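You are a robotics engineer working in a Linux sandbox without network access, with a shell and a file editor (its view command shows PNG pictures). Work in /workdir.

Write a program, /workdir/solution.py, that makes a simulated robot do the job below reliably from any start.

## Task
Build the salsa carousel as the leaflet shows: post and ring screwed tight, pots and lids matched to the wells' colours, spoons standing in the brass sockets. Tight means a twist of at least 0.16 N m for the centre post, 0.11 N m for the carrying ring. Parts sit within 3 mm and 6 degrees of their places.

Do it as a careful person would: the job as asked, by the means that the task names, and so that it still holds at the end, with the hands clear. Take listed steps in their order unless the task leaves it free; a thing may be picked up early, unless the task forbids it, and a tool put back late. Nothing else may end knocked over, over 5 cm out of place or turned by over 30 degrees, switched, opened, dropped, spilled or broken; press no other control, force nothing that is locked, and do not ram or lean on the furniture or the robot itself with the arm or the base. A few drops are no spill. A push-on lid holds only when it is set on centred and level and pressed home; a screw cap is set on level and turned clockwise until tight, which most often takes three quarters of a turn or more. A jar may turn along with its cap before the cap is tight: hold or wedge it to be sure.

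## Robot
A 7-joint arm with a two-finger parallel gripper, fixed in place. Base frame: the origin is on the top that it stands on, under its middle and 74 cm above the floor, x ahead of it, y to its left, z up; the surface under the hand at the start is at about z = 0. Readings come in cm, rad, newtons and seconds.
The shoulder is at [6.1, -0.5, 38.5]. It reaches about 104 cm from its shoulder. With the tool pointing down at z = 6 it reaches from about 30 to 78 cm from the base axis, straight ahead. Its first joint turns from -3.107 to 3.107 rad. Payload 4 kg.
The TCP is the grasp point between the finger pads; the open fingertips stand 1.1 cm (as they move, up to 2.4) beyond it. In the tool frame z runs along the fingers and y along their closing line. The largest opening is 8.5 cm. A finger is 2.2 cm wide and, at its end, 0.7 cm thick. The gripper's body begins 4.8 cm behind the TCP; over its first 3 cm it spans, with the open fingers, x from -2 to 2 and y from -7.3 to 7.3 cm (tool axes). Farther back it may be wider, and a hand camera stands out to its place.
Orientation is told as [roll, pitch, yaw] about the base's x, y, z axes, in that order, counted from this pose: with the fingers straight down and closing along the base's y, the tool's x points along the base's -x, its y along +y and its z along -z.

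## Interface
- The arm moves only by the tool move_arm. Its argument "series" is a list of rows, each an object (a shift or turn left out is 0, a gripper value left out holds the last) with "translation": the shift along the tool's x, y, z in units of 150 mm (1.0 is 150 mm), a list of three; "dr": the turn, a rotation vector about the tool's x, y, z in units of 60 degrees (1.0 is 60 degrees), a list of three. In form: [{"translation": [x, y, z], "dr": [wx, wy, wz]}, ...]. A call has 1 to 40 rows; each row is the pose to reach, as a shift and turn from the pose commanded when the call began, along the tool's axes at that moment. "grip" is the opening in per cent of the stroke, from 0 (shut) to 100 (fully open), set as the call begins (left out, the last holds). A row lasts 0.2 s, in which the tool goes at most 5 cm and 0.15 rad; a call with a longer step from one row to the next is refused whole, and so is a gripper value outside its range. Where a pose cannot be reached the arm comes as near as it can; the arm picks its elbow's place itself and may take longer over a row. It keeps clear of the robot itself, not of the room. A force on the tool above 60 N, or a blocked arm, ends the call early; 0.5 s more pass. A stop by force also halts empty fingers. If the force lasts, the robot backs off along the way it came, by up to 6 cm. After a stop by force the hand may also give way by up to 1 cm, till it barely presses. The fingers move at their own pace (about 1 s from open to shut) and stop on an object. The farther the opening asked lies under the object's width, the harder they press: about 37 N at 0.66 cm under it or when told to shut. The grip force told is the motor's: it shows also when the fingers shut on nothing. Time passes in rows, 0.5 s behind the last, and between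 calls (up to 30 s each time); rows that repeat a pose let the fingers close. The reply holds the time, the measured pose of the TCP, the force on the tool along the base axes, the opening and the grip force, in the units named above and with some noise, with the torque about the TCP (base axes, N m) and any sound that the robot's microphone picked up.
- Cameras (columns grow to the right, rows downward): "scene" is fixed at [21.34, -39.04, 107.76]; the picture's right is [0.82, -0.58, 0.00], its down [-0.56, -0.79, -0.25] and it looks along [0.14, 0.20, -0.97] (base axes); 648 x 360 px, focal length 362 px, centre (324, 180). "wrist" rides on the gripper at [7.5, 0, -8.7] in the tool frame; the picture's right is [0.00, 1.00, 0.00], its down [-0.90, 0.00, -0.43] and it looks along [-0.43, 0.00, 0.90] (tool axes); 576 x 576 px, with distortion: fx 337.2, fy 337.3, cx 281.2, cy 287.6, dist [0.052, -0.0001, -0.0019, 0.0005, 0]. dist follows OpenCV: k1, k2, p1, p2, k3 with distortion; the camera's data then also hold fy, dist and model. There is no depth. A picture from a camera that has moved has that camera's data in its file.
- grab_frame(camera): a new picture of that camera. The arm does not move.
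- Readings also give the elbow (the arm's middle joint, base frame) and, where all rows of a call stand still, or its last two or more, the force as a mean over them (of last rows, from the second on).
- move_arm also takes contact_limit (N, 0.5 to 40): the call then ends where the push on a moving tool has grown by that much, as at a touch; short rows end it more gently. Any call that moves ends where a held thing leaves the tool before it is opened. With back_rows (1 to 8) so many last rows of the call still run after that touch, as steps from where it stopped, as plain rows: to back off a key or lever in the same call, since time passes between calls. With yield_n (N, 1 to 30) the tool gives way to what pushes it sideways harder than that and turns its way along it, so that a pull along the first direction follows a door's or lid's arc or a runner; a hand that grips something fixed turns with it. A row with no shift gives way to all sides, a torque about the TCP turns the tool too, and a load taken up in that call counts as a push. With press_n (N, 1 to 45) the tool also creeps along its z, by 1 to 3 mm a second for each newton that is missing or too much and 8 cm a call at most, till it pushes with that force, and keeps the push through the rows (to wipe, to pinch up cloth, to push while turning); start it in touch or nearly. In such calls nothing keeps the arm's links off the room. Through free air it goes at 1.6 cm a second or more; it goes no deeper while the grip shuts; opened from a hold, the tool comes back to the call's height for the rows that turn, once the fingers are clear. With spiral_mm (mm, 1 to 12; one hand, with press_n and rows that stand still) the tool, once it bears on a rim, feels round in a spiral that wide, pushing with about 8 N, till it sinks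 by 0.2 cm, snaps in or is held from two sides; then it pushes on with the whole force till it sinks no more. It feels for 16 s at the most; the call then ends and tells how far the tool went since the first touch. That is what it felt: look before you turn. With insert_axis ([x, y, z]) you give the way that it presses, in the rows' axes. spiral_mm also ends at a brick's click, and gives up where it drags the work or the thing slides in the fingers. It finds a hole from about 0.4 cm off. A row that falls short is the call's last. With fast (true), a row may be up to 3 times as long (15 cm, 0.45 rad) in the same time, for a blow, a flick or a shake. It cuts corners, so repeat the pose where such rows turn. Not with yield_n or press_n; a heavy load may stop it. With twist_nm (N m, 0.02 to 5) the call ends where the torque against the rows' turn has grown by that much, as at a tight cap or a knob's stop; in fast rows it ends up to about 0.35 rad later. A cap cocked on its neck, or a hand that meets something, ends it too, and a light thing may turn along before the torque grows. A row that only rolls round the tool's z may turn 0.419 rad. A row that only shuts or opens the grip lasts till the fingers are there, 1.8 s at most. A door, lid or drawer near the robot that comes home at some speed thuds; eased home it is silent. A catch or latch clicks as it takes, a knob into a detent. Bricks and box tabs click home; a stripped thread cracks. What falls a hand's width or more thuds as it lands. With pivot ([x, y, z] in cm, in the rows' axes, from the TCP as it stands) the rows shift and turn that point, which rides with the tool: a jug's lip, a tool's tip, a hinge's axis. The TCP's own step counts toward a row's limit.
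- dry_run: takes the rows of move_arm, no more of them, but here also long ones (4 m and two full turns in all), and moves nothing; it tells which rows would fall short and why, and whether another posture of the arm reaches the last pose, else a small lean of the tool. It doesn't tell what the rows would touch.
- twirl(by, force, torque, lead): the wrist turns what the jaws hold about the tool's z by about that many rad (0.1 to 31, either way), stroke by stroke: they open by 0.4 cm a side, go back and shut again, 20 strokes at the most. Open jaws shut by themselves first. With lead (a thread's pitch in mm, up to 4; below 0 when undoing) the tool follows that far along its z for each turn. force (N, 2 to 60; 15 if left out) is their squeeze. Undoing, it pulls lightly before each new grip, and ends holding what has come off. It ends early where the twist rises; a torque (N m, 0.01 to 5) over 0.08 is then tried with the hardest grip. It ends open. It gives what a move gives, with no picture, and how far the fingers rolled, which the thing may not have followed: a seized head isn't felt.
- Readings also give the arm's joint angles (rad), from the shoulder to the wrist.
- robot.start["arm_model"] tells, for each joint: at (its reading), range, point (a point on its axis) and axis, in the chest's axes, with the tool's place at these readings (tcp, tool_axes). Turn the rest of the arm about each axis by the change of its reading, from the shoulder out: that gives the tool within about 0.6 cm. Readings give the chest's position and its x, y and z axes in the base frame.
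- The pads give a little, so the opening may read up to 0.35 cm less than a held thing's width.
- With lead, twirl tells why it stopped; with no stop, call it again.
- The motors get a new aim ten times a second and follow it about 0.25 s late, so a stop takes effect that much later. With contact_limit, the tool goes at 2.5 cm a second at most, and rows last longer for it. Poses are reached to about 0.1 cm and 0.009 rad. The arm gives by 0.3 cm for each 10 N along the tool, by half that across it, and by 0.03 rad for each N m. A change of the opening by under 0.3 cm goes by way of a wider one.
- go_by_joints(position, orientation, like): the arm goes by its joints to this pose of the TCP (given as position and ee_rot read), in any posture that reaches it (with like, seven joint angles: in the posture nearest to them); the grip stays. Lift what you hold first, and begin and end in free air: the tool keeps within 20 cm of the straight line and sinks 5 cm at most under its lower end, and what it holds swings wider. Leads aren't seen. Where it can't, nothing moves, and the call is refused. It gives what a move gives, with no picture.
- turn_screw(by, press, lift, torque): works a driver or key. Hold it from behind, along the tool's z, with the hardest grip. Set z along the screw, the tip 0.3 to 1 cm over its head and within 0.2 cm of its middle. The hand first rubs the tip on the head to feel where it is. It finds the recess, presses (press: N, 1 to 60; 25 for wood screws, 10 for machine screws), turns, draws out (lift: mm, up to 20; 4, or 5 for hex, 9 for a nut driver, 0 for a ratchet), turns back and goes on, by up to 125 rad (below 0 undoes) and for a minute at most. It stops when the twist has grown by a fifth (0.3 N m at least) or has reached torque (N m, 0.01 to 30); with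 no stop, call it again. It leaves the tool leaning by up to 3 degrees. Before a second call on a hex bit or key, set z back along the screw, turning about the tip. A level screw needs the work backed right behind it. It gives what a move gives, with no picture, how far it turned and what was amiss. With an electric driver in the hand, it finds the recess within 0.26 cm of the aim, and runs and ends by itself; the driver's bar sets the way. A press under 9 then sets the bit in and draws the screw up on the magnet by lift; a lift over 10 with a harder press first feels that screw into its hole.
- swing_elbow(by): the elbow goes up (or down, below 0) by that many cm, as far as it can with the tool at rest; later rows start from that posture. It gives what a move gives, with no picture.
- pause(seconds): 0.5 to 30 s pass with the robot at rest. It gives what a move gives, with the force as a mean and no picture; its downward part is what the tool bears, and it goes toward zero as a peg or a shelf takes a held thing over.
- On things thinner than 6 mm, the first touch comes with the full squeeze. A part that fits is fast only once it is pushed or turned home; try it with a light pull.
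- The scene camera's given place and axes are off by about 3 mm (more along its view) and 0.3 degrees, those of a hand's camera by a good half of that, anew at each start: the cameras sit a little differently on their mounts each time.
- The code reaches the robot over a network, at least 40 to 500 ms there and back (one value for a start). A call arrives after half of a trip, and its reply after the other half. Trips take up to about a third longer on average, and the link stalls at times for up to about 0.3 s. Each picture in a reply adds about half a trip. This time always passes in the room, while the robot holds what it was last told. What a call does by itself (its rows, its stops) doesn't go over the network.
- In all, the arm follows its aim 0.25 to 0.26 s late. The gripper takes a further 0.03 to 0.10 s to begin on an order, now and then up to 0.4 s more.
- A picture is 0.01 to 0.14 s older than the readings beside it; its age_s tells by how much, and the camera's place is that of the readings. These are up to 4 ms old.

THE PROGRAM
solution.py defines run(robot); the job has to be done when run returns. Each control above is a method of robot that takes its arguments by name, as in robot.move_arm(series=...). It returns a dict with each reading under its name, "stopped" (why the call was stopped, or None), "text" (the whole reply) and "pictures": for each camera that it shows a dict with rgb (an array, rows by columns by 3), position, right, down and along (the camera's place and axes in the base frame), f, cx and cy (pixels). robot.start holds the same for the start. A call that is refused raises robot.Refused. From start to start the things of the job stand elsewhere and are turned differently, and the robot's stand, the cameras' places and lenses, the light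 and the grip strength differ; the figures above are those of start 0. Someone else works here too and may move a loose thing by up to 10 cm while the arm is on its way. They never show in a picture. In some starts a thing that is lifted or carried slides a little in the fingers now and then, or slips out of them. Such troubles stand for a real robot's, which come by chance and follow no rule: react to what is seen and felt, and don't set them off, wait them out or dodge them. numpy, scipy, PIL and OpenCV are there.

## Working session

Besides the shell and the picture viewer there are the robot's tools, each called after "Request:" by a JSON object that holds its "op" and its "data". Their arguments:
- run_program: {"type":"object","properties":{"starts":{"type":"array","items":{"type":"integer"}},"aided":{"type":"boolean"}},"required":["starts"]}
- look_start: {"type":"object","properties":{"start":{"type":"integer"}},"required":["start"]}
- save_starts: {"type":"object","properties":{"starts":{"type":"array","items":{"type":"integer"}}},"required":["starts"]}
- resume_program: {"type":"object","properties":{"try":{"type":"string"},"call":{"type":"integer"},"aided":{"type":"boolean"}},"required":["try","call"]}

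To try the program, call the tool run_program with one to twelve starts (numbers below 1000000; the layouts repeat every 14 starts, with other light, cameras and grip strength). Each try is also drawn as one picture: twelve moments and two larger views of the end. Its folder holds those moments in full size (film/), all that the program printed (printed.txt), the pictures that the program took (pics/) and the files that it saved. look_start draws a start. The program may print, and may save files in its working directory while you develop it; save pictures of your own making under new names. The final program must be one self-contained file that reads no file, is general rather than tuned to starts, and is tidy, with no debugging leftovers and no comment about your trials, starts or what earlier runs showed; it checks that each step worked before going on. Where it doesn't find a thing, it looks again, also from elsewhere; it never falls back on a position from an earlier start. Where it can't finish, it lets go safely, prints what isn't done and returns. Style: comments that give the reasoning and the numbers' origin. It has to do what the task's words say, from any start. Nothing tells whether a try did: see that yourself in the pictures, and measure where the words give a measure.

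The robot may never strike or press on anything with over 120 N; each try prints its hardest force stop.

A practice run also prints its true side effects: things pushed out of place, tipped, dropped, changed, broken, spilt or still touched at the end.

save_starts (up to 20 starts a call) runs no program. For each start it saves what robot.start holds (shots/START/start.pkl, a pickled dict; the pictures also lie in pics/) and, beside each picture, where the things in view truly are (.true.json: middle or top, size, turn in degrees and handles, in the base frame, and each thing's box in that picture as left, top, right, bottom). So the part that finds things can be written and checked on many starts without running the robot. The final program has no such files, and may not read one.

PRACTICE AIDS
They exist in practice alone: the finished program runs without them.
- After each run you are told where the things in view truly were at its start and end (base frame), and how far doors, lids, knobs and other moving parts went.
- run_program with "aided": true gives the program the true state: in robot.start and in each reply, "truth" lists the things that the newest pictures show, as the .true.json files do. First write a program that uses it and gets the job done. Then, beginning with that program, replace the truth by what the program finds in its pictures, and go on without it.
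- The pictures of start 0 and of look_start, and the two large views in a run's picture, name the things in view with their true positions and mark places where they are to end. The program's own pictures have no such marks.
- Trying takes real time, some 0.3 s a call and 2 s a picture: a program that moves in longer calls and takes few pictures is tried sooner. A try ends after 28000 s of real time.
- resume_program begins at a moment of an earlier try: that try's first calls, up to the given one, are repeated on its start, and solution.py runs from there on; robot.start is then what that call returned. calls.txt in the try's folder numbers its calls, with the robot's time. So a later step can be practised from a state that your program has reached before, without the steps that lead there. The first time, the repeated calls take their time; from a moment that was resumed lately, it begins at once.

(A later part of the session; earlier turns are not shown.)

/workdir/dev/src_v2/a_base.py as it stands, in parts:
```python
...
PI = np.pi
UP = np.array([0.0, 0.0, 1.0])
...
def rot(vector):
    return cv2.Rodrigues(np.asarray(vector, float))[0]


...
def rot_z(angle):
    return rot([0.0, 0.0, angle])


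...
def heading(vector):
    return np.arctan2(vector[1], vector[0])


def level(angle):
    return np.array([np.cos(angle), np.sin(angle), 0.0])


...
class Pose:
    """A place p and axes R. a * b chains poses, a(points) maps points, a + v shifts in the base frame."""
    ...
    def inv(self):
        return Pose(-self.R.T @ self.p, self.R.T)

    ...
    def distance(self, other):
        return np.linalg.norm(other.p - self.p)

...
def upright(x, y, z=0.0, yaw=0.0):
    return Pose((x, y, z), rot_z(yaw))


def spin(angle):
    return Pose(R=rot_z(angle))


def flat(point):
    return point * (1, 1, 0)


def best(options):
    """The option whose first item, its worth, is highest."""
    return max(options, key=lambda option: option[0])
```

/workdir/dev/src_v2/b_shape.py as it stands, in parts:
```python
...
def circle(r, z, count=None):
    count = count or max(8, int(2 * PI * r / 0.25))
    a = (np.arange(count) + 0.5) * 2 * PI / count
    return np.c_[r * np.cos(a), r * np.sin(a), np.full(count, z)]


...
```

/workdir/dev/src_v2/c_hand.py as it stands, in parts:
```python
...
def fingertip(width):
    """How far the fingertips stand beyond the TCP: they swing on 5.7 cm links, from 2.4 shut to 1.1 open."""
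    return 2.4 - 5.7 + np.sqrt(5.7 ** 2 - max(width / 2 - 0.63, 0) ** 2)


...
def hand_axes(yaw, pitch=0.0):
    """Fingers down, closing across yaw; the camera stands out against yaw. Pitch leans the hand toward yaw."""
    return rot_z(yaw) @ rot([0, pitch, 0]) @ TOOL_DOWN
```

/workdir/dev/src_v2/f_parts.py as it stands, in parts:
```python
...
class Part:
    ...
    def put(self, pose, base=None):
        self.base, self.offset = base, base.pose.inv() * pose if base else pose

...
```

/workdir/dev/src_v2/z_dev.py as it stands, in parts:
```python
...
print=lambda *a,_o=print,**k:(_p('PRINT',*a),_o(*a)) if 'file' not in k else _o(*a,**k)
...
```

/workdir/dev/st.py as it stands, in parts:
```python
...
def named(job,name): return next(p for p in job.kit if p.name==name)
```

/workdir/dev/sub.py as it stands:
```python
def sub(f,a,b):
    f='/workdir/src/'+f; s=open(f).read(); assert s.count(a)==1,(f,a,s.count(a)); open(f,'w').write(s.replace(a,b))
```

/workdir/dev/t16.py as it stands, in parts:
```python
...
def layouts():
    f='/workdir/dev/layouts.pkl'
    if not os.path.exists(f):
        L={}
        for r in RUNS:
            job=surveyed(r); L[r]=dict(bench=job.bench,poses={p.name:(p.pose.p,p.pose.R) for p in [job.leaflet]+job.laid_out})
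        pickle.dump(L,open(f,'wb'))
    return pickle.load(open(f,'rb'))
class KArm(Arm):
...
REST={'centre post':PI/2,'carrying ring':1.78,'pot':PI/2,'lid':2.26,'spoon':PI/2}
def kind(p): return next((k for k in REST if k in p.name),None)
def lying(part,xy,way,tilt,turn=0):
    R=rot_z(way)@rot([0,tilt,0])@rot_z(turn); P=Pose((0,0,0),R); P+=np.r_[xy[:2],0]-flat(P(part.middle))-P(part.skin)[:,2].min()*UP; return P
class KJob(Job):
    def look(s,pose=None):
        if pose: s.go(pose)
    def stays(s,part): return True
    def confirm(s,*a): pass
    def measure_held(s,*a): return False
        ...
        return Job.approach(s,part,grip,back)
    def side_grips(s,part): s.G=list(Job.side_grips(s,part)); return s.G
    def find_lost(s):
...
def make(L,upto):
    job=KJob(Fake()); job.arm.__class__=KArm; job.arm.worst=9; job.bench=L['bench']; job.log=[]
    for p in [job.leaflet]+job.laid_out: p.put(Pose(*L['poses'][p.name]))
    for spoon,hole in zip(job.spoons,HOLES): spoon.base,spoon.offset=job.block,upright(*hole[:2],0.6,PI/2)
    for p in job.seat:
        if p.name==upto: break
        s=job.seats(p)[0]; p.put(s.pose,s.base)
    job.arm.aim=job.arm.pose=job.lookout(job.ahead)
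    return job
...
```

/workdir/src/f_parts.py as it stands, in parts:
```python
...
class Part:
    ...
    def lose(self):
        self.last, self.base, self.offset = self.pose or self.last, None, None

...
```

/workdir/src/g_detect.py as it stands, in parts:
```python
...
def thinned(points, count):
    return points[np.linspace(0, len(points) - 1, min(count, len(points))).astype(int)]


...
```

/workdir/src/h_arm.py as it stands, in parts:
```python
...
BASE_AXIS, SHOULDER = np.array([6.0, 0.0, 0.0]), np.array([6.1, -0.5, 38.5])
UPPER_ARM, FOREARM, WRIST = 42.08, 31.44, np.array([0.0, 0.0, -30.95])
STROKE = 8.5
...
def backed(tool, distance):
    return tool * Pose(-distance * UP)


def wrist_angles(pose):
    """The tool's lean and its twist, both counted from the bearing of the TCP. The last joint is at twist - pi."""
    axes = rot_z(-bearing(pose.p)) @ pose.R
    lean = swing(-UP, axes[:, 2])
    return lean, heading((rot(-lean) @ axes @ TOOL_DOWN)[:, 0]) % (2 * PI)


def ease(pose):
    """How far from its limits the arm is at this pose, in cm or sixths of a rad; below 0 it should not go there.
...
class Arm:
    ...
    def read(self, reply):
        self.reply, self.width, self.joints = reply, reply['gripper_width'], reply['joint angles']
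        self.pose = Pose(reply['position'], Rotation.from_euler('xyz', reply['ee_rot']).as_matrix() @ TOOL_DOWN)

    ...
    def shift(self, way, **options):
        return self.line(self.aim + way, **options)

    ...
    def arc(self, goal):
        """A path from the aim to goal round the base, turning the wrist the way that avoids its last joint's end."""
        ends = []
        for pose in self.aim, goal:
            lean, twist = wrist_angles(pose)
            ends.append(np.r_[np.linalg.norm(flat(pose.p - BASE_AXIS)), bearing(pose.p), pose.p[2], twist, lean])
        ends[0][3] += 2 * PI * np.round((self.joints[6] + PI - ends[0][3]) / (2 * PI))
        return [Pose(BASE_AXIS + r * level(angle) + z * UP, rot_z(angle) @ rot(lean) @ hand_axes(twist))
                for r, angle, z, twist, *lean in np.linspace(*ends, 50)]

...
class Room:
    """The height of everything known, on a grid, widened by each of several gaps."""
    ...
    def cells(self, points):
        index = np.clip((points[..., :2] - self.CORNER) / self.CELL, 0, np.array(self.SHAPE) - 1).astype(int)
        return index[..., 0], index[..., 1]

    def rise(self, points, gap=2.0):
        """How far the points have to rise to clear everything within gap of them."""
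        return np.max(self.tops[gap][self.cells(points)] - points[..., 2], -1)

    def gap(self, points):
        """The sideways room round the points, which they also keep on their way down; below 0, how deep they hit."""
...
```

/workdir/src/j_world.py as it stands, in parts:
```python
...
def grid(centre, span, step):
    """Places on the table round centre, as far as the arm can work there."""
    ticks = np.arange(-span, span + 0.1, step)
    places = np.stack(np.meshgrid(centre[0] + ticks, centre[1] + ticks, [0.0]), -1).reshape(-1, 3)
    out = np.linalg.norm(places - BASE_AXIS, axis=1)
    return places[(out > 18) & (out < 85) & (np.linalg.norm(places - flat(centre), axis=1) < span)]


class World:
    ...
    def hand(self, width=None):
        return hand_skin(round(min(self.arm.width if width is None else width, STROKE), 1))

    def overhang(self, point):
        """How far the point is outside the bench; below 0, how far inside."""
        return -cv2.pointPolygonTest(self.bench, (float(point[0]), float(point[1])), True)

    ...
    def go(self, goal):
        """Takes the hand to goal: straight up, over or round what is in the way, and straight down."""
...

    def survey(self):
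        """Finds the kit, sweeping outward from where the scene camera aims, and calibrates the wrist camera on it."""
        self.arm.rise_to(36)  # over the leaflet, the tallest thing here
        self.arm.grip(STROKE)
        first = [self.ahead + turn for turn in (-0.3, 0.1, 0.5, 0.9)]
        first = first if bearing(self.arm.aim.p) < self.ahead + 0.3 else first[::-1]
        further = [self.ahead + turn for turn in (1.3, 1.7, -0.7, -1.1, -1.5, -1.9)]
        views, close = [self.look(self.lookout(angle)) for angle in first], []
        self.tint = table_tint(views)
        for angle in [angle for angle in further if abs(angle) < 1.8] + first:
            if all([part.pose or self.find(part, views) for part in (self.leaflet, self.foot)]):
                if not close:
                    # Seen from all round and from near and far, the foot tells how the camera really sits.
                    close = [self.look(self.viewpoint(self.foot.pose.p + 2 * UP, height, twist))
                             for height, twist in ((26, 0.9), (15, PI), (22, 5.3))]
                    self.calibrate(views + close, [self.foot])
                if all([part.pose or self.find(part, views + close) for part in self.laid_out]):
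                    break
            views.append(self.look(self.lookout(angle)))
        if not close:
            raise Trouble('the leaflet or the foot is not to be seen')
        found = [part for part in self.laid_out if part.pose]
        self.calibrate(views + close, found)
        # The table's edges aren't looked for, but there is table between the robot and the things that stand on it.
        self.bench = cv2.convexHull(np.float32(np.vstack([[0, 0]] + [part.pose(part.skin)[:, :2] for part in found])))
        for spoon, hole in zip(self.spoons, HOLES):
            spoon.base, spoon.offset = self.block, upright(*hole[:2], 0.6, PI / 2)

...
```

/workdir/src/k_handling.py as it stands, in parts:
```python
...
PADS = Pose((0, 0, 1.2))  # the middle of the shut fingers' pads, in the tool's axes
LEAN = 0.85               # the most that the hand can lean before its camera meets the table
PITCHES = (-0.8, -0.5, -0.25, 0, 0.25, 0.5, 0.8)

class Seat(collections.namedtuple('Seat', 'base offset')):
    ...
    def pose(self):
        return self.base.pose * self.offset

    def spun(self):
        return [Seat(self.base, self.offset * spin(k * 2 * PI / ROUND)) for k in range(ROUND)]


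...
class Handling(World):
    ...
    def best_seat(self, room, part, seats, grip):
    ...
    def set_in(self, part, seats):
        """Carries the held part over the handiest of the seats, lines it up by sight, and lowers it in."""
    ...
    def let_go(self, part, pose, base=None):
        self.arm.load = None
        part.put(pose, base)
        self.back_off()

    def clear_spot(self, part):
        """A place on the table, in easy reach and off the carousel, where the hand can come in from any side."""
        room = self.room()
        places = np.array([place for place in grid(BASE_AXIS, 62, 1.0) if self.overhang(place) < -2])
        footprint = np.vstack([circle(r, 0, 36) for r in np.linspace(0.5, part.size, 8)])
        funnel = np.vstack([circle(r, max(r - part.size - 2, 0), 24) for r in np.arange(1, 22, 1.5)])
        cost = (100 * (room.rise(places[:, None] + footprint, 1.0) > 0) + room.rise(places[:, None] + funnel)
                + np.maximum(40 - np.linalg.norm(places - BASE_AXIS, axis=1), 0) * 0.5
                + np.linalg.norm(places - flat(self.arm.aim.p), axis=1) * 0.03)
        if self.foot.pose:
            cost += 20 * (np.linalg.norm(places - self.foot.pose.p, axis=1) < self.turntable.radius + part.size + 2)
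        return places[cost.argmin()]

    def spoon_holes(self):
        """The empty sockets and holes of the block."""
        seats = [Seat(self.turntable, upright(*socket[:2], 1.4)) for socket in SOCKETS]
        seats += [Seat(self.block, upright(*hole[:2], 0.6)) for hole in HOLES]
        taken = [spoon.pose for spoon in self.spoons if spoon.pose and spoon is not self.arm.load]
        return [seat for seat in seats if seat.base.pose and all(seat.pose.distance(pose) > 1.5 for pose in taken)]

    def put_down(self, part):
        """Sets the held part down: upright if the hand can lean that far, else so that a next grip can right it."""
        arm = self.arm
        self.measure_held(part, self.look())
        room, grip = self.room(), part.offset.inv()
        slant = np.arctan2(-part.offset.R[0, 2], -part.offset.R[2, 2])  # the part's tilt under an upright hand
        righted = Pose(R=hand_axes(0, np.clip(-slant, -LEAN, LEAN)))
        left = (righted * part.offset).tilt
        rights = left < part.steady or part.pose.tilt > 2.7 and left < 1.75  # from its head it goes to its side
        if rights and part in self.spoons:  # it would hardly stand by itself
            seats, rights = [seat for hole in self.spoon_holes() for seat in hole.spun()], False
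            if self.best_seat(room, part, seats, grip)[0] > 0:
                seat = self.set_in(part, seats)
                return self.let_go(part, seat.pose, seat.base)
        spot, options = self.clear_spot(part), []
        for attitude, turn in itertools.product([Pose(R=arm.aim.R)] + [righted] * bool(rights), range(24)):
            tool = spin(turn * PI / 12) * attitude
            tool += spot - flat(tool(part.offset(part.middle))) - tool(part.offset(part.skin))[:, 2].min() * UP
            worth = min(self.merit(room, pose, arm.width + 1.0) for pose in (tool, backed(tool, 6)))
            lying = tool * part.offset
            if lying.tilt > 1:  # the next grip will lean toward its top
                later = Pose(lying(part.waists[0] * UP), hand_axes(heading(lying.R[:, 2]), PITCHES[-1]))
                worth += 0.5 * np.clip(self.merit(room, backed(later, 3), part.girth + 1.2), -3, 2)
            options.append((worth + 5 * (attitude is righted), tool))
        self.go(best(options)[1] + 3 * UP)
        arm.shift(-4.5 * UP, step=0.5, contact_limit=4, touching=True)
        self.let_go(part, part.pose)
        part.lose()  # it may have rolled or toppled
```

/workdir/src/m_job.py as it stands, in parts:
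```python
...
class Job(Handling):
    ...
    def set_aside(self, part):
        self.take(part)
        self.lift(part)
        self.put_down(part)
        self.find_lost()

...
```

```bash
cd /workdir/dev; python - <<'E'
from sub import sub
import re
f='/workdir/src/k_handling.py'; s=open(f).read()
a=s.index('    def side_grips'); b=s.index('    def stays')
s=s[:a]+'''    def righting(self, part, grip, girth):
        """The lean of the hand that sets the part upright, or from its head on its side; None if there is none."""
        slant = np.arctan2(-grip.R[2, 0], -grip.R[2, 2])  # the part's tilt under an upright hand
        for lean in np.clip(-slant, -LEAN, LEAN) * np.linspace(1, 0.5, 16):
            tool = Pose(R=hand_axes(0, lean))
            stood = tool * grip.inv()
            if tool(self.hand(girth))[:, 2].min() > stood(part.skin)[:, 2].min() + 0.3 * abs(lean):
                return tool if stood.tilt < part.steady or part.pose.tilt > 2.7 and stood.tilt < 1.75 else None
        return None

    def side_grips(self, part):
        """The grips from all round that the hand can come straight down to, each with its worth and width.

        One that is square across the part and leans toward its top can set it upright. Others at least move it.
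        """
        room, own, skin, axis = self.room(part), Room([part]), part.pose(part.skin), part.pose.R[:, 2]
        for (rank, height), turn, pitch in itertools.product(enumerate(part.waists), range(16), PITCHES):
            waist = Pose(part.pose(height * UP), hand_axes(heading(axis) + turn * PI / 8, pitch))
            x, y, z = waist.inv()(skin).T
            across = y[(np.abs(x) < 1.1) & (z < 1.2)]
            girth, skew = np.ptp(across), abs(axis @ waist.R[:, 1])
            # The fingertips go 1.2 cm past the waist, as far as what lies below lets them.
            tool = waist * Pose((0, across.min() + girth / 2, 1.2 - fingertip(girth)))
            tips = self.hand(girth)[self.hand(girth)[:, 2] > fingertip(girth) - 0.1]
            tool += max(room.rise(tool(tips), 0.25) + 0.15, 0) * UP
            fits = girth < STROKE - 1.4 and own.rise(tool(self.hand(girth + 1.4)), 0.25) < 0
            if fits and tool(tips)[:, 2].min() < waist.p[2] - 0.1:
                merit, grip = self.merit(room, tool, girth + 1.2), part.pose.inv() * tool
                lean = skew < 0.1 and merit > 0 and self.righting(part, grip, girth)
                use = 4 - 3 * min((lean * grip.inv()).tilt, 0.8) + lean.tilt - PI if lean else -3 * skew
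                if merit > -1.5:
                    yield use + merit + 5 * min(merit, 0) - 0.5 * rank - 0.5 * abs(pitch), grip, girth

'''+s[b:]
a=s.index('    def clear_spot'); b=s.index('    def spoon_holes')
s=s[:a]+'''    def clear_spots(self, room, part):
        """A choice of the places on the table that are least crowded, and off where the turntable is to be."""
        places = np.array([place for place in grid(BASE_AXIS, 66, 1.0) if self.overhang(place) < -2])
        footprint = np.vstack([circle(r, 0, 36) for r in np.linspace(0.5, part.size, 8)])
        crowd = np.sum(room.tops[1.5][room.cells(places[:, None] + footprint)] > 0, 1)
        if self.foot.pose and part is not self.turntable:
            crowd += np.linalg.norm(places - self.foot.pose.p, axis=1) < self.turntable.radius + part.size + 2
        return thinned(places[crowd == crowd.min()], 60)

'''+s[b:]
a=s.index('    def put_down')
s=s[:a]+'''    def regrip_merit(self, room, part, pose):
        """How well the part could be taken up again from that pose: from above, or leaning toward its top."""
        if pose.tilt < part.steady + 0.05:
            return self.merit(room, upright(*pose.p[:2], 0, pose.yaw) * part.grips[0], part.girth + 1.8)
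        way, waist = heading(pose.R[:, 2]), flat(pose(part.middle)) + 2.5 * UP
        return max(self.merit(room, Pose(waist + 2 * level(way), axes), part.girth + 1.2)
                   for axes in (hand_axes(way, 0.8), hand_axes(way + PI, -0.64)))

    def put_down(self, part):
        """Sets the held part down: upright if the hand can lean that far, else so that a next grip can right it."""
        arm = self.arm
        self.measure_held(part, self.look())
        room, grip = self.room(), part.offset.inv()
        righted = self.righting(part, grip, arm.width)
        if righted and part in self.spoons:  # it would hardly stand by itself
            seats, righted = [seat for hole in self.spoon_holes() for seat in hole.spun()], None
            if self.best_seat(room, part, seats, grip)[0] > 0:
                seat = self.set_in(part, seats)
                return self.let_go(part, seat.pose, seat.base)
        attitudes, options = [Pose(R=arm.aim.R)] + [righted] * bool(righted), []
        for spot, attitude, turn in itertools.product(self.clear_spots(room, part), attitudes, range(16)):
            tool = spin(turn * PI / 8) * attitude
            tool += spot - flat(tool(part.offset(part.middle))) - tool(part.offset(part.skin))[:, 2].min() * UP
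            now = min(self.merit(room, pose, arm.width + 1.0) for pose in (tool + 0.5 * UP, backed(tool, 6)))
            later = self.regrip_merit(room, part, tool * part.offset) if now > 0 else -3
            options.append((now + max(later, -3) + 3 * (attitude is righted) - 0.02 * tool.distance(arm.aim), tool))
        self.go(best(options)[1] + 3 * UP)
        arm.shift(-4.5 * UP, step=0.5, contact_limit=4, touching=True)
        self.let_go(part, part.pose)
        part.lose()  # it may have rolled or toppled
'''
open(f,'w').write(s)
sub('k_handling.py','''LEAN = 0.85               # the most that the hand can lean before its camera meets the table
PITCHES = (-0.8, -0.5, -0.25, 0, 0.25, 0.5, 0.8)''','''LEAN = 1.15               # the most that the hand may lean; the wrist is then still 13 cm over the TCP
PITCHES = np.linspace(-0.8, 0.8, 11)''')
sub('h_arm.py','''        return [Pose(BASE_AXIS + r * level(angle) + z * UP, rot_z(angle) @ rot(lean) @ hand_axes(twist))
                for r, angle, z, twist, *lean in np.linspace(*ends, 50)]''','''        if min(self.aim.tilt, goal.tilt) < PI - 0.45:  # a hand that leans far is within its range at few twists
            ends[1:1] = [np.r_[end[:4], 0, 0, 0] for end in ends]
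        steps = np.vstack([np.linspace(a, b, 50 // (len(ends) - 1)) for a, b in zip(ends, ends[1:])])
        return [Pose(BASE_AXIS + r * level(angle) + z * UP, rot_z(angle) @ rot(lean) @ hand_axes(twist))
                for r, angle, z, twist, *lean in steps]''')
E
sed -i 's/def lying(part,xy,way,tilt,turn=0):/def lying(part,xy,way,tilt,turn=0):\n    if tilt and "ring" in part.name: turn=PI\/2/' t16.py
export OMP_NUM_THREADS=1;(python t16.py 2 'centre post' 'carrying ring' > /tmp/o1.txt 2>&1 & python t16.py 1 'spoon 1' 'spoon 3' 'red pot' 'yellow lid' > /tmp/o2.txt 2>&1; wait); cat /tmp/o1.txt /tmp/o2.txt
```

```text
centre post {'ok1': 10, 'it does not stay uprig': 6, 'ok2': 5, 'there is no room for t': 3} 261s
    14 [46.0, 4.0] -23 ok1 ['90/m1.1'] -1.9
    14 [43.0, 5.0] 152 it does not stay uprig ['90/m0.7', '90/m1.5', '90/m1.5', '90/m1.5', '90/m1.5'] 0.3
    15 [32.0, 43.0] 19 it does not stay uprig ['90/m1.4', '90/m1.7', '90/m1.7', '90/m1.7', '90/m1.7'] -4.5
    18 [30.0, 39.0] -161 ok2 ['90/m0.7', '90/m1.6'] -7.4
    18 [34.0, 38.0] -32 it does not stay uprig ['90/m0.3', '90/m1.7', '90/m1.7', '90/m1.7', '90/m1.7'] -6.4
    19 [27.0, 37.0] 4 there is no room for t [] 9
    20 [20.0, 28.0] 70 there is no room for t [] 9
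    20 [17.0, 33.0] 115 it does not stay uprig ['90/m1.9', '90/m1.6', '90/m1.6', '90/m1.6', '90/m1.6'] -7.1
    22 [26.0, 41.0] -177 ok1 ['90/m1.7'] -1.7
    23 [40.0, 43.0] -2 ok2 ['90/m0.4', '90/m1.8'] -2.8
    23 [28.0, 37.0] 31 ok1 ['90/m0.4'] -2.7
    24 [21.0, 35.0] 50 it does not stay uprig ['90/m0.6', '90/m1.7', '90/m1.7', '90/m1.7', '90/m1.7'] -4.9
    25 [26.0, 37.0] 14 there is no room for t [] 9
    25 [33.0, 39.0] -67 it does not stay uprig ['90/m1.8', '90/m1.7', '90/m1.7', '90/m1.7', '90/m1.7'] -4.8
carrying ring {'ok2': 13, 'it does not stay uprig': 6, 'ok3': 2, 'ok1': 3} 219s
    14 [54.0, -2.0] 5 ok2 ['102/m1.9', '102/m1.0'] -2.2
    14 [49.0, 5.0] -102 ok2 ['102/m1.9', '102/m1.1'] -2.4
    15 [30.0, 38.0] 72 it does not stay uprig ['102/m1.4', '102/m1.9', '102/m1.9', '102/m1.9', '102/m1.9'] 9
    15 [36.0, 42.0] -47 ok2 ['102/m1.4', '102/m0.3'] -2.5
    18 [39.0, 38.0] -74 it does not stay uprig ['102/m1.3', '102/m1.3', '102/m1.3', '102/m1.3', '102/m1.3'] 2.8
    18 [35.0, 40.0] -26 ok2 ['102/m1.4', '102/m1.2'] -1.8
    20 [37.0, 36.0] 152 ok3 ['102/m1.9', '102/m1.8', '102/m1.4'] -1.9
    22 [33.0, 39.0] -70 it does not stay uprig ['102/m1.8', '102/m1.9', '102/m1.9', '102/m1.9', '102/m1.9'] 2.8
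    22 [33.0, 39.0] -64 ok2 ['102/m1.8', '102/m0.4'] -7.8
    23 [42.0, 35.0] -79 ok3 ['102/m1.9', '102/m1.4', '102/m1.3'] -1.9
    23 [40.0, 32.0] 88 ok2 ['102/m0.7', '102/m1.3'] -2.4
    24 [36.0, 43.0] -18 ok2 ['102/m0.9', '102/m1.7'] -2.4
    25 [43.0, 43.0] -99 ok1 ['102/m1.5'] -1.9
    25 [40.0, 40.0] -50 ok1 ['102/m1.7'] -2.8
spoon 1 {'ok2': 5, 'ok1': 6, 'it does not stay uprig': 1} 56s
    22 [35.0, 37.0] -64 it does not stay uprig ['90/m1.9', '90/m1.9', '90/m1.9', '90/m1.9', '90/m1.9'] 3.8
spoon 3 {'ok2': 9, 'ok1': 3} 58s
red pot {'ok1': 11, 'ok2': 1} 83s
    27 [48.0, 10.0] 5 ok1 ['90/m1.9'] -1.8
yellow lid {'ok2': 7, 'ok1': 4, 'it does not stay uprig': 1} 105s
    23 [44.0, 34.0] -26 it does not stay uprig ['129/m1.4', '129/m1.9', '129/m1.9', '129/m1.9', '129/m1.9'] 4.2
```

```bash
cd /workdir/dev; cat > /tmp/t.py <<'E'
import sys; sys.path.insert(0,'/workdir/dev')
from t16 import *
rows0=KArm.rows
def rows(s,poses,**o):
    e=[ease(p) for p in poses]
    if min(e)<-0.5:
        p=poses[int(np.argmin(e))]; print('      ease %.1f at'%min(e),p.p.round(1),'span %.1f'%np.linalg.norm(p(WRIST)-SHOULDER),wrist_angles(p)[0].round(2),round(wrist_angles(p)[1],2),len(poses),int(np.argmin(e)),bool(s.load))
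    return rows0(s,poses,**o)
KArm.rows=rows
for r,name,xy,way in eval(sys.argv[1]):
    job=make(layouts()['018_start%d'%r],name); part=named(job,name); part.put(lying(part,np.array(xy),np.radians(way),REST[kind(part)]))
    for k in range(3):
        G=sorted(job.side_grips(part),key=lambda g:-g[0]); P=part.pose
        print(name,P(part.middle).round(1),round(heading(P.R[:,2]),2),round(P.tilt,2),len(G))
        if not part.fallen or not G: break
        for g in G[:3]:
            T=P*g[1]; R=job.righting(part,g[1],g[2]); print('   %.1f girth %.1f'%(g[0],g[2]),g[1].p.round(1),'lean %.2f slant %.2f ease %.1f gap %.1f'%(PI-T.tilt,PI-g[1].tilt,ease(T),job.room(part).gap(T(job.hand(g[2]+1.2)))),R and 'right %.2f left %.2f'%(PI-R.tilt,(R*g[1].inv()).tilt))
        job.set_aside(part)
E
python /tmp/t.py "[(18,'centre post',(34,38),-32),(22,'carrying ring',(33,39),-70),(22,'spoon 1',(35,37),-64),(23,'yellow lid',(44,34),-26)]"
```

```text
centre post [34.  38.   1.5] -0.56 1.57 5
   -0.9 girth 3.0 [-1.2  0.   0.5] lean 0.48 slant 2.05 ease 0.6 gap 0.2 None
   -1.4 girth 3.4 [-1.2  0.1  0.7] lean 0.32 slant 1.87 ease 4.0 gap 0.5 None
   -1.9 girth 3.4 [-1.2  0.1  0.5] lean 0.48 slant 2.01 ease 0.1 gap 0.5 None
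centre post [20.  40.   1.5] -0.56 1.57 123
   4.3 girth 2.8 [-1.2  0.   6.7] lean 0.32 slant 1.25 ease 7.5 gap 1.5 right 1.15 left 0.10
   4.3 girth 2.8 [-1.2 -0.   6.7] lean 0.32 slant 1.25 ease 5.4 gap 1.5 right 1.15 left 0.10
   3.8 girth 2.8 [-1.2  0.   4.4] lean 0.32 slant 1.25 ease 5.0 gap 2.0 right 1.15 left 0.10
centre post [20.  40.   4.8] 0.0 0.0 190
carrying ring [33.  39.   0.8] -1.22 1.78 72
   1.6 girth 3.9 [-0.   1.9  2.6] lean 0.32 slant 2.10 ease 2.8 gap 1.5 None
   1.4 girth 3.9 [0.  1.7 3. ] lean 0.00 slant 1.78 ease 10.1 gap 1.0 None
   1.3 girth 2.3 [0.  1.5 0.6] lean 0.16 slant 1.62 ease 10.3 gap 1.5 None
carrying ring [21.  37.   0.8] 0.35 1.78 139
   1.4 girth 2.3 [0.  1.3 0.4] lean 0.00 slant 1.78 ease 10.6 gap 1.5 None
   1.3 girth 2.4 [-0.   1.4  0.2] lean 0.16 slant 1.94 ease 10.6 gap 2.0 None
   1.2 girth 3.9 [-0.   1.9  2.6] lean 0.32 slant 2.10 ease 9.7 gap 1.0 None
carrying ring [21.  37.   0.8] 0.35 1.78 139
   1.4 girth 2.3 [0.  1.3 0.4] lean 0.00 slant 1.78 ease 10.6 gap 1.5 None
   1.3 girth 2.4 [-0.   1.4  0.2] lean 0.16 slant 1.94 ease 10.6 gap 2.0 None
   1.2 girth 3.9 [0.  1.9 2.6] lean 0.32 slant 2.10 ease 9.7 gap 1.0 None
spoon 1 [35.  37.   0.5] -1.12 1.57 118
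   1.2 girth 1.0 [-2.3  0.   5.6] lean 0.32 slant 1.89 ease 3.7 gap 1.0 None
   1.1 girth 1.0 [-2.2  0.   5.8] lean 0.16 slant 1.73 ease 9.1 gap 0.8 None
   0.9 girth 1.0 [-2.1  0.   4.5] lean 0.00 slant 1.57 ease 9.3 gap 1.0 None
spoon 1 [20.  39.   0.5] 0.06 1.57 284
   4.6 girth 1.0 [-2.3 -0.   6.7] lean 0.64 slant 0.93 ease 4.3 gap 1.5 right 0.93 left 0.00
   4.5 girth 1.0 [-2.3 -0.   6.6] lean 0.48 slant 1.09 ease 3.1 gap 2.0 right 1.09 left 0.00
   4.0 girth 1.0 [-2.2 -0.   6.9] lean 0.80 slant 0.77 ease 4.2 gap 0.8 right 0.77 left 0.00
spoon 1 [20.  39.   0.5] 0.06 1.57 284
   4.6 girth 1.0 [-2.3 -0.   6.7] lean 0.64 slant 0.93 ease 4.3 gap 1.5 right 0.93 left 0.00
   4.5 girth 1.0 [-2.3 -0.   6.6] lean 0.48 slant 1.09 ease 3.1 gap 2.0 right 1.09 left 0.00
   4.0 girth 1.0 [-2.2 -0.   6.9] lean 0.80 slant 0.77 ease 4.2 gap 0.8 right 0.77 left 0.00
yellow lid [44.  34.   1.8] -0.45 2.26 106
   1.4 girth 6.0 [-0.5 -0.   0.4] lean 0.00 slant 2.26 ease 4.2 gap 1.0 None
   1.4 girth 6.0 [-0.5 -0.   0.4] lean 0.00 slant 2.26 ease 8.7 gap 1.0 None
   1.1 girth 6.0 [-0.5  0.   0.3] lean 0.16 slant 2.42 ease 4.2 gap 0.8 None
yellow lid [47.  31.   1.8] 2.3 2.26 155
   1.9 girth 6.0 [-0.5  0.   0.4] lean 0.00 slant 2.26 ease 7.0 gap 1.5 None
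   1.9 girth 6.0 [-0.5 -0.   0.4] lean 0.00 slant 2.26 ease 5.9 gap 1.5 None
   1.8 girth 6.0 [-0.5 -0.   0.3] lean 0.16 slant 2.42 ease 7.0 gap 2.0 None
yellow lid [47.  31.   1.8] 2.3 2.26 155
   1.9 girth 6.0 [-0.5  0.   0.4] lean 0.00 slant 2.26 ease 7.0 gap 1.5 None
   1.9 girth 6.0 [-0.5 -0.   0.4] lean 0.00 slant 2.26 ease 5.9 gap 1.5 None
   1.8 girth 6.0 [-0.5 -0.   0.3] lean 0.16 slant 2.42 ease 7.0 gap 2.0 None
```

```bash
cd /workdir/dev; cat > /tmp/t2.py <<'E'
import sys; sys.path.insert(0,'/workdir/dev')
from t16 import *
for r,name,xy,way in [(22,'carrying ring',(21,37),0.35),(23,'yellow lid',(47,31),2.3)]:
    job=make(layouts()['018_start%d'%r],name); part=named(job,name); part.put(lying(part,np.array(xy),way,REST[kind(part)]))
    room=job.room(part); P=part.pose; print(name,'regrip',job.regrip_merit(room,part,P))
    for g in job.side_grips(part):
        T=P*g[1]
        if abs(P.R[:,2]@T.R[:,1])<0.1 and PI-g[1].tilt<P.tilt-0.3:
            R=job.righting(part,g[1],g[2]); print('   %.1f girth %.1f'%(g[0],g[2]),g[1].p.round(1),'lean %.2f slant %.2f ease %.1f gap %.1f'%(PI-T.tilt,PI-g[1].tilt,ease(T),room.gap(T(job.hand(g[2]+1.2)))),R and 'right %.2f left %.2f'%(PI-R.tilt,(R*g[1].inv()).tilt))
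E
python /tmp/t2.py
```

```text
carrying ring regrip 0.0927490691329581
   0.0 girth 3.9 [0.  2.  3.3] lean 0.32 slant 1.46 ease 1.9 gap 0.0 None
   -7.4 girth 3.9 [-0.   2.1  3.4] lean 0.48 slant 1.30 ease 3.7 gap -0.4 right 1.15 left 0.15
   0.2 girth 3.9 [0.  2.  3.3] lean 0.32 slant 1.46 ease 10.9 gap 0.0 None
   0.6 girth 2.3 [0.  1.6 0.7] lean 0.32 slant 1.46 ease 2.2 gap 1.0 None
   -0.2 girth 2.4 [-0.   1.6  1.1] lean 0.64 slant 1.14 ease 4.7 gap 0.2 None
   0.1 girth 2.3 [0.  1.7 0.9] lean 0.48 slant 1.30 ease 3.3 gap 0.5 None
   0.7 girth 2.3 [0.  1.6 0.7] lean 0.32 slant 1.46 ease 10.7 gap 1.0 None
yellow lid regrip 0.2550687131615076
   0.5 girth 6.0 [-0.6  0.   0.6] lean 0.32 slant 1.94 ease 7.0 gap 0.2 None
   -0.8 girth 6.0 [-0.7  0.   0.9] lean 0.80 slant 1.46 ease -0.0 gap 0.0 right 0.84 left 0.62
   1.5 girth 6.0 [-0.7  0.   0.9] lean 0.80 slant 1.46 ease 4.5 gap 0.0 right 0.96 left 0.50
   1.0 girth 6.0 [-0.6  0.   0.6] lean 0.32 slant 1.94 ease 5.9 gap 0.2 right 1.15 left 0.79
```

```bash
cd /workdir/dev; cat > /tmp/t3.py <<'E'
import sys; sys.path.insert(0,'/workdir/dev')
from t16 import *
ims=[]
for r,name in [(22,'carrying ring'),(23,'yellow lid'),(14,'centre post'),(20,'centre post')]:
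    job=make(layouts()['018_start%d'%r],name); part=named(job,name); room=job.room(part)
    im=cv2.applyColorMap(np.uint8(np.clip(room.tops[0.25]*12,0,255)),cv2.COLORMAP_JET); im[room.tops[0.25]==0]=255
    px=lambda p:tuple(int(v) for v in ((np.asarray(p)[:2]-room.CORNER)/0.25)[::-1])
    cv2.polylines(im,[np.array([px(p[0]) for p in job.bench])],True,(0,0,0))
    for s in job.clear_spots(room,part): cv2.circle(im,px(s),2,(0,0,255),-1)
    cv2.circle(im,px(BASE_AXIS),100,(0,150,0)); cv2.circle(im,px(BASE_AXIS),280,(0,150,0))
    ims.append(im[100:480,200:640][::-1,::-1])
cv2.imwrite('/tmp/a.png',np.vstack([np.hstack(ims[:2]),np.hstack(ims[2:])]))
E
python /tmp/t3.py
```

```text
(no output)
```

View /tmp/a.png

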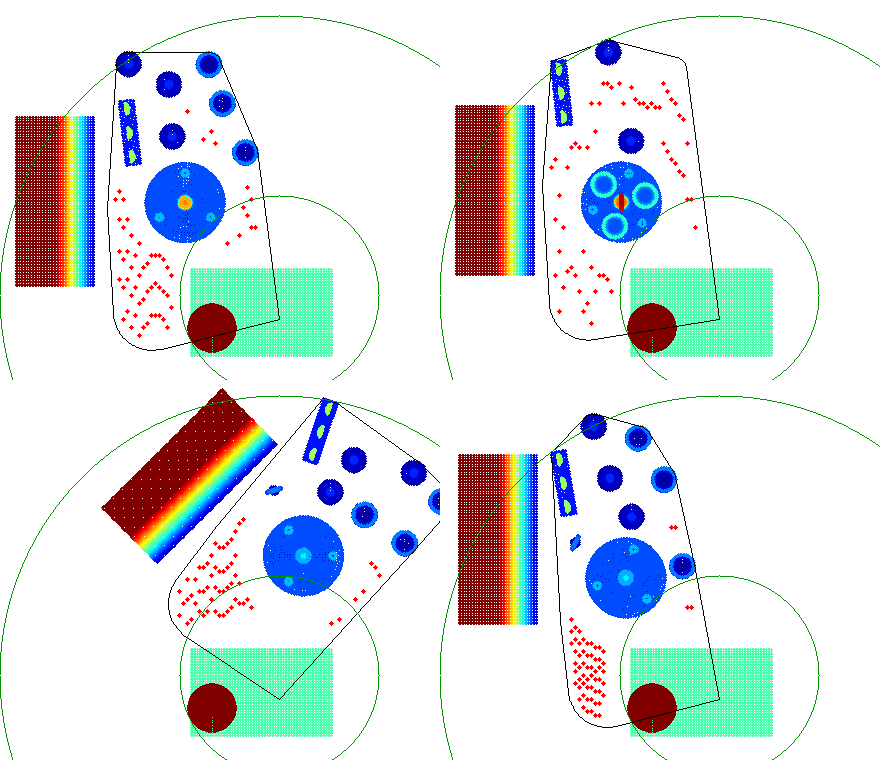

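View /workdir/dev/scene_m0.png

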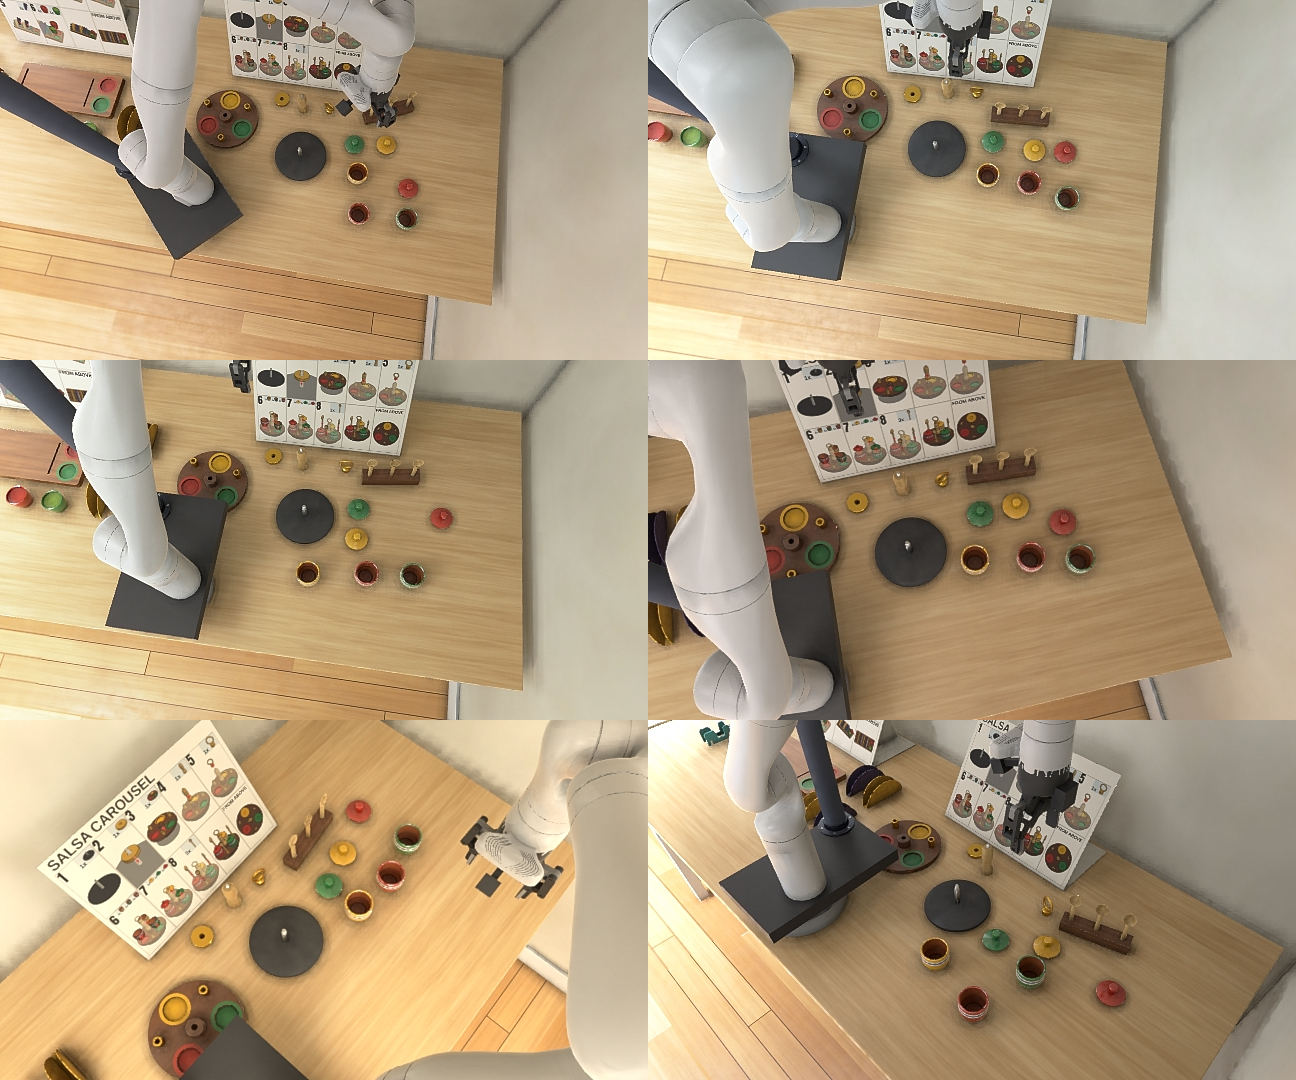

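```bash
cd /workdir/dev; python - <<'E'
from sub import sub
sub('j_world.py','''        # The table's edges aren't looked for, but there is table between the robot and the things that stand on it.
        self.bench = cv2.convexHull(np.float32(np.vstack([[0, 0]] + [part.pose(part.skin)[:, :2] for part in found])))
''','''        self.mark_bench(found)
''')
sub('j_world.py','''    def survey(self):
''','''    def mark_bench(self, parts):
        """The leaflet stands square to the table, which runs on from the parts to the line that the robot stands on."""
        points = np.vstack([part.pose(part.skin) for part in parts])
        inward = self.leaflet.pose.R[:, 1]
        front = points - np.outer(points @ inward + 2, inward)
        self.bench = cv2.convexHull(np.float32(np.vstack([points, front])[:, :2]))

    def survey(self):
''')
sub('k_handling.py','''        """A choice of the places on the table that are least crowded, and off where the turntable is to be."""
        places = np.array([place for place in grid(BASE_AXIS, 66, 1.0) if self.overhang(place) < -2])
''','''        """A choice of the places on the table that are least crowded, and off where the turntable is to be."""
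        places = np.array([place for place in grid(BASE_AXIS, 66, 1.0) if self.overhang(place) < -2])
''')
sub('k_handling.py','''            crowd += np.linalg.norm(places - self.foot.pose.p, axis=1) < self.turntable.radius + part.size + 2
''','''            crowd += np.linalg.norm(places - self.foot.pose.p, axis=1) < self.turntable.radius + part.size + 2
            crowd += (places - self.foot.pose.p) @ self.leaflet.pose.R[:, 0] < -8  # the plate and mast are there
''')
E
sed -i "s/job.bench=L\['bench'\]; //; s/    for spoon,hole in zip(job.spoons,HOLES): spoon.base,spoon.offset=job.block,upright(\*hole\[:2\],0.6,PI\/2)/&\n    job.mark_bench(job.laid_out)/" t16.py
export OMP_NUM_THREADS=1;(python t16.py 2 'centre post' 'carrying ring' > /tmp/o1.txt 2>&1 & python t16.py 2 'spoon 1' 'spoon 3' 'yellow lid' > /tmp/o2.txt 2>&1; wait); cat /tmp/o1.txt /tmp/o2.txt
```

```text
Still running in the background as job /tmp/bash_jobs.1000/b93d35993fbf (pid 3181).
```

```bash
cat /tmp/o1.txt /tmp/o2.txt
```

```text
centre post {'ok1': 12, 'ok2': 9, 'there is no room for t': 3} 288s
    14 [46.0, 4.0] -23 ok1 ['90/m1.1'] -2.9
    14 [43.0, 5.0] 152 ok2 ['90/m0.7', '90/m1.5'] -3.0
    15 [32.0, 43.0] 19 ok2 ['90/m1.4', '90/m1.7'] -2.4
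    18 [30.0, 39.0] -161 ok2 ['90/m0.7', '90/m1.7'] -6.3
    18 [34.0, 38.0] -32 ok2 ['90/m0.3', '90/m1.7'] -6.2
    19 [27.0, 37.0] 4 there is no room for t [] 9
    20 [20.0, 28.0] 70 there is no room for t [] 9
    24 [21.0, 35.0] 50 ok2 ['90/m0.6', '90/m1.7'] -5.2
    25 [26.0, 37.0] 14 there is no room for t [] 9
    25 [33.0, 39.0] -67 ok2 ['90/m1.8', '90/m1.7'] -4.8
    27 [26.0, 44.0] -180 ok2 ['90/m0.4', '90/m1.7'] -3.0
carrying ring {'ok2': 15, 'it does not stay uprig': 5, 'ok1': 3, 'ok3': 1} 441s
    14 [54.0, -2.0] 5 ok2 ['102/m1.9', '102/m1.8'] -2.4
    14 [49.0, 5.0] -102 ok2 ['102/m1.9', '102/m1.4'] -2.5
    15 [30.0, 38.0] 72 ok2 ['102/m1.4', '102/m1.9'] -0.8
    15 [36.0, 42.0] -47 ok2 ['102/m1.4', '102/m1.0'] -3.1
    18 [39.0, 38.0] -74 it does not stay uprig ['102/m1.3', '102/m1.3', '102/m1.3', '102/m1.3', '102/m1.3'] 2.8
    18 [35.0, 40.0] -26 it does not stay uprig ['102/m1.4', '102/m1.3', '102/m1.3', '102/m1.3', '102/m1.3'] 2.9
    20 [37.0, 36.0] 152 it does not stay uprig ['102/m1.9', '102/m1.8', '102/m1.9', '102/m1.9', '102/m1.9'] 2.9
    22 [33.0, 39.0] -70 ok2 ['102/m1.8', '102/m1.3'] -3.4
    22 [33.0, 39.0] -64 ok2 ['102/m1.8', '102/m1.1'] -3.4
    23 [42.0, 35.0] -79 ok3 ['102/m1.9', '102/m1.4', '102/m0.5'] -2.3
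    25 [43.0, 43.0] -99 ok1 ['102/m1.5'] -2.6
    25 [40.0, 40.0] -50 ok1 ['102/m1.7'] -2.9
    26 [39.0, 38.0] 72 it does not stay uprig ['102/m1.9', '102/m1.9', '102/m1.9', '102/m1.9', '102/m1.9'] 5.9
    26 [33.0, 40.0] -21 it does not stay uprig ['102/m1.4', '102/m1.9', '102/m1.9', '102/m1.9', '102/m1.9'] 7.5
spoon 1 {'ok2': 13, 'ok1': 10, 'ok3': 1} 181s
    24 [47.0, 35.0] -24 ok1 ['90/m1.1'] -2.9
    26 [41.0, 41.0] -153 ok2 ['90/m1.9', '90/m1.9'] -3.0
spoon 3 {'ok2': 11, 'ok1': 13} 161s
    26 [71.0, 37.0] 97 ok2 ['90/m1.6', '90/m1.9'] -3.1
yellow lid {'ok2': 16, 'ok1': 7, 'it does not stay uprig': 1} 396s
    23 [47.0, 28.0] -155 it does not stay uprig ['129/m1.9', '129/m1.9', '129/m1.9', '129/m1.9', '129/m1.9'] 5.0
```

```bash
cd /workdir/dev; export OMP_NUM_THREADS=1; python /tmp/t.py "[(18,'centre post',(30,39),-161),(25,'centre post',(33,39),-67),(22,'carrying ring',(33,39),-70),(26,'spoon 1',(41,41),-153)]" | grep -v '^   [-0-9]'
```

```text
centre post [30.  39.   1.5] -2.81 1.57 10
centre post [25.   8.   1.5] -1.63 1.57 65
      ease -2.9 at [25.5  9.  14.7] span 22.8 [ 0. -0.  0.] 2.41 20 19 False
      ease -6.2 at [24.9  5.7 15. ] span 19.5 [ 0.23 -0.09  0.  ] 1.22 20 13 False
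      ease -1.6 at [24.9  5.7 12.3] span 24.1 [ 0.75 -0.28  0.  ] 1.22 2 0 False
      ease -3.1 at [26.6 -9.   9.7] span 22.6 [ 0.03  0.01 -0.  ] 1.92 13 6 True
centre post [54.   8.   4.8] 0.0 0.0 268
centre post [33.  39.   1.5] -1.17 1.57 60
      ease -2.8 at [38.8 11.5 30.5] span 24.2 [-0.77 -0.86  0.  ] 2.41 12 3 True
centre post [40.  11.   4.8] 0.0 0.0 216
carrying ring [33.  39.   0.8] -1.22 1.78 72
carrying ring [22.  40.   0.8] -0.04 1.78 141
      ease -3.4 at [38.5  3.  12.4] span 22.3 [ 0.63 -0.75  0.  ] 3.84 17 13 True
carrying ring [35.   3.   2.7] 0.0 0.0 149
spoon 1 [41.  41.   0.5] -2.67 1.57 179
spoon 1 [51.  28.   0.5] 2.04 1.57 449
      ease -3.0 at [29.4 10.2 16.2] span 24.9 [ 0.61 -0.27  0.  ] 4.3 25 19 True
      ease -1.8 at [26.  17.4 15. ] span 23.9 [ 0.82 -0.72  0.  ] 4.0 2 0 True
      ease -0.6 at [26.  17.4 12.2] span 25.1 [ 0.82 -0.72  0.  ] 4.0 2 0 True
      ease -0.5 at [26.  12.1 13.5] span 27.0 [ 0.93 -0.56  0.  ] 4.17 3 2 False
spoon 1 [26.  19.8  9.8] 0.0 0.0 79
```

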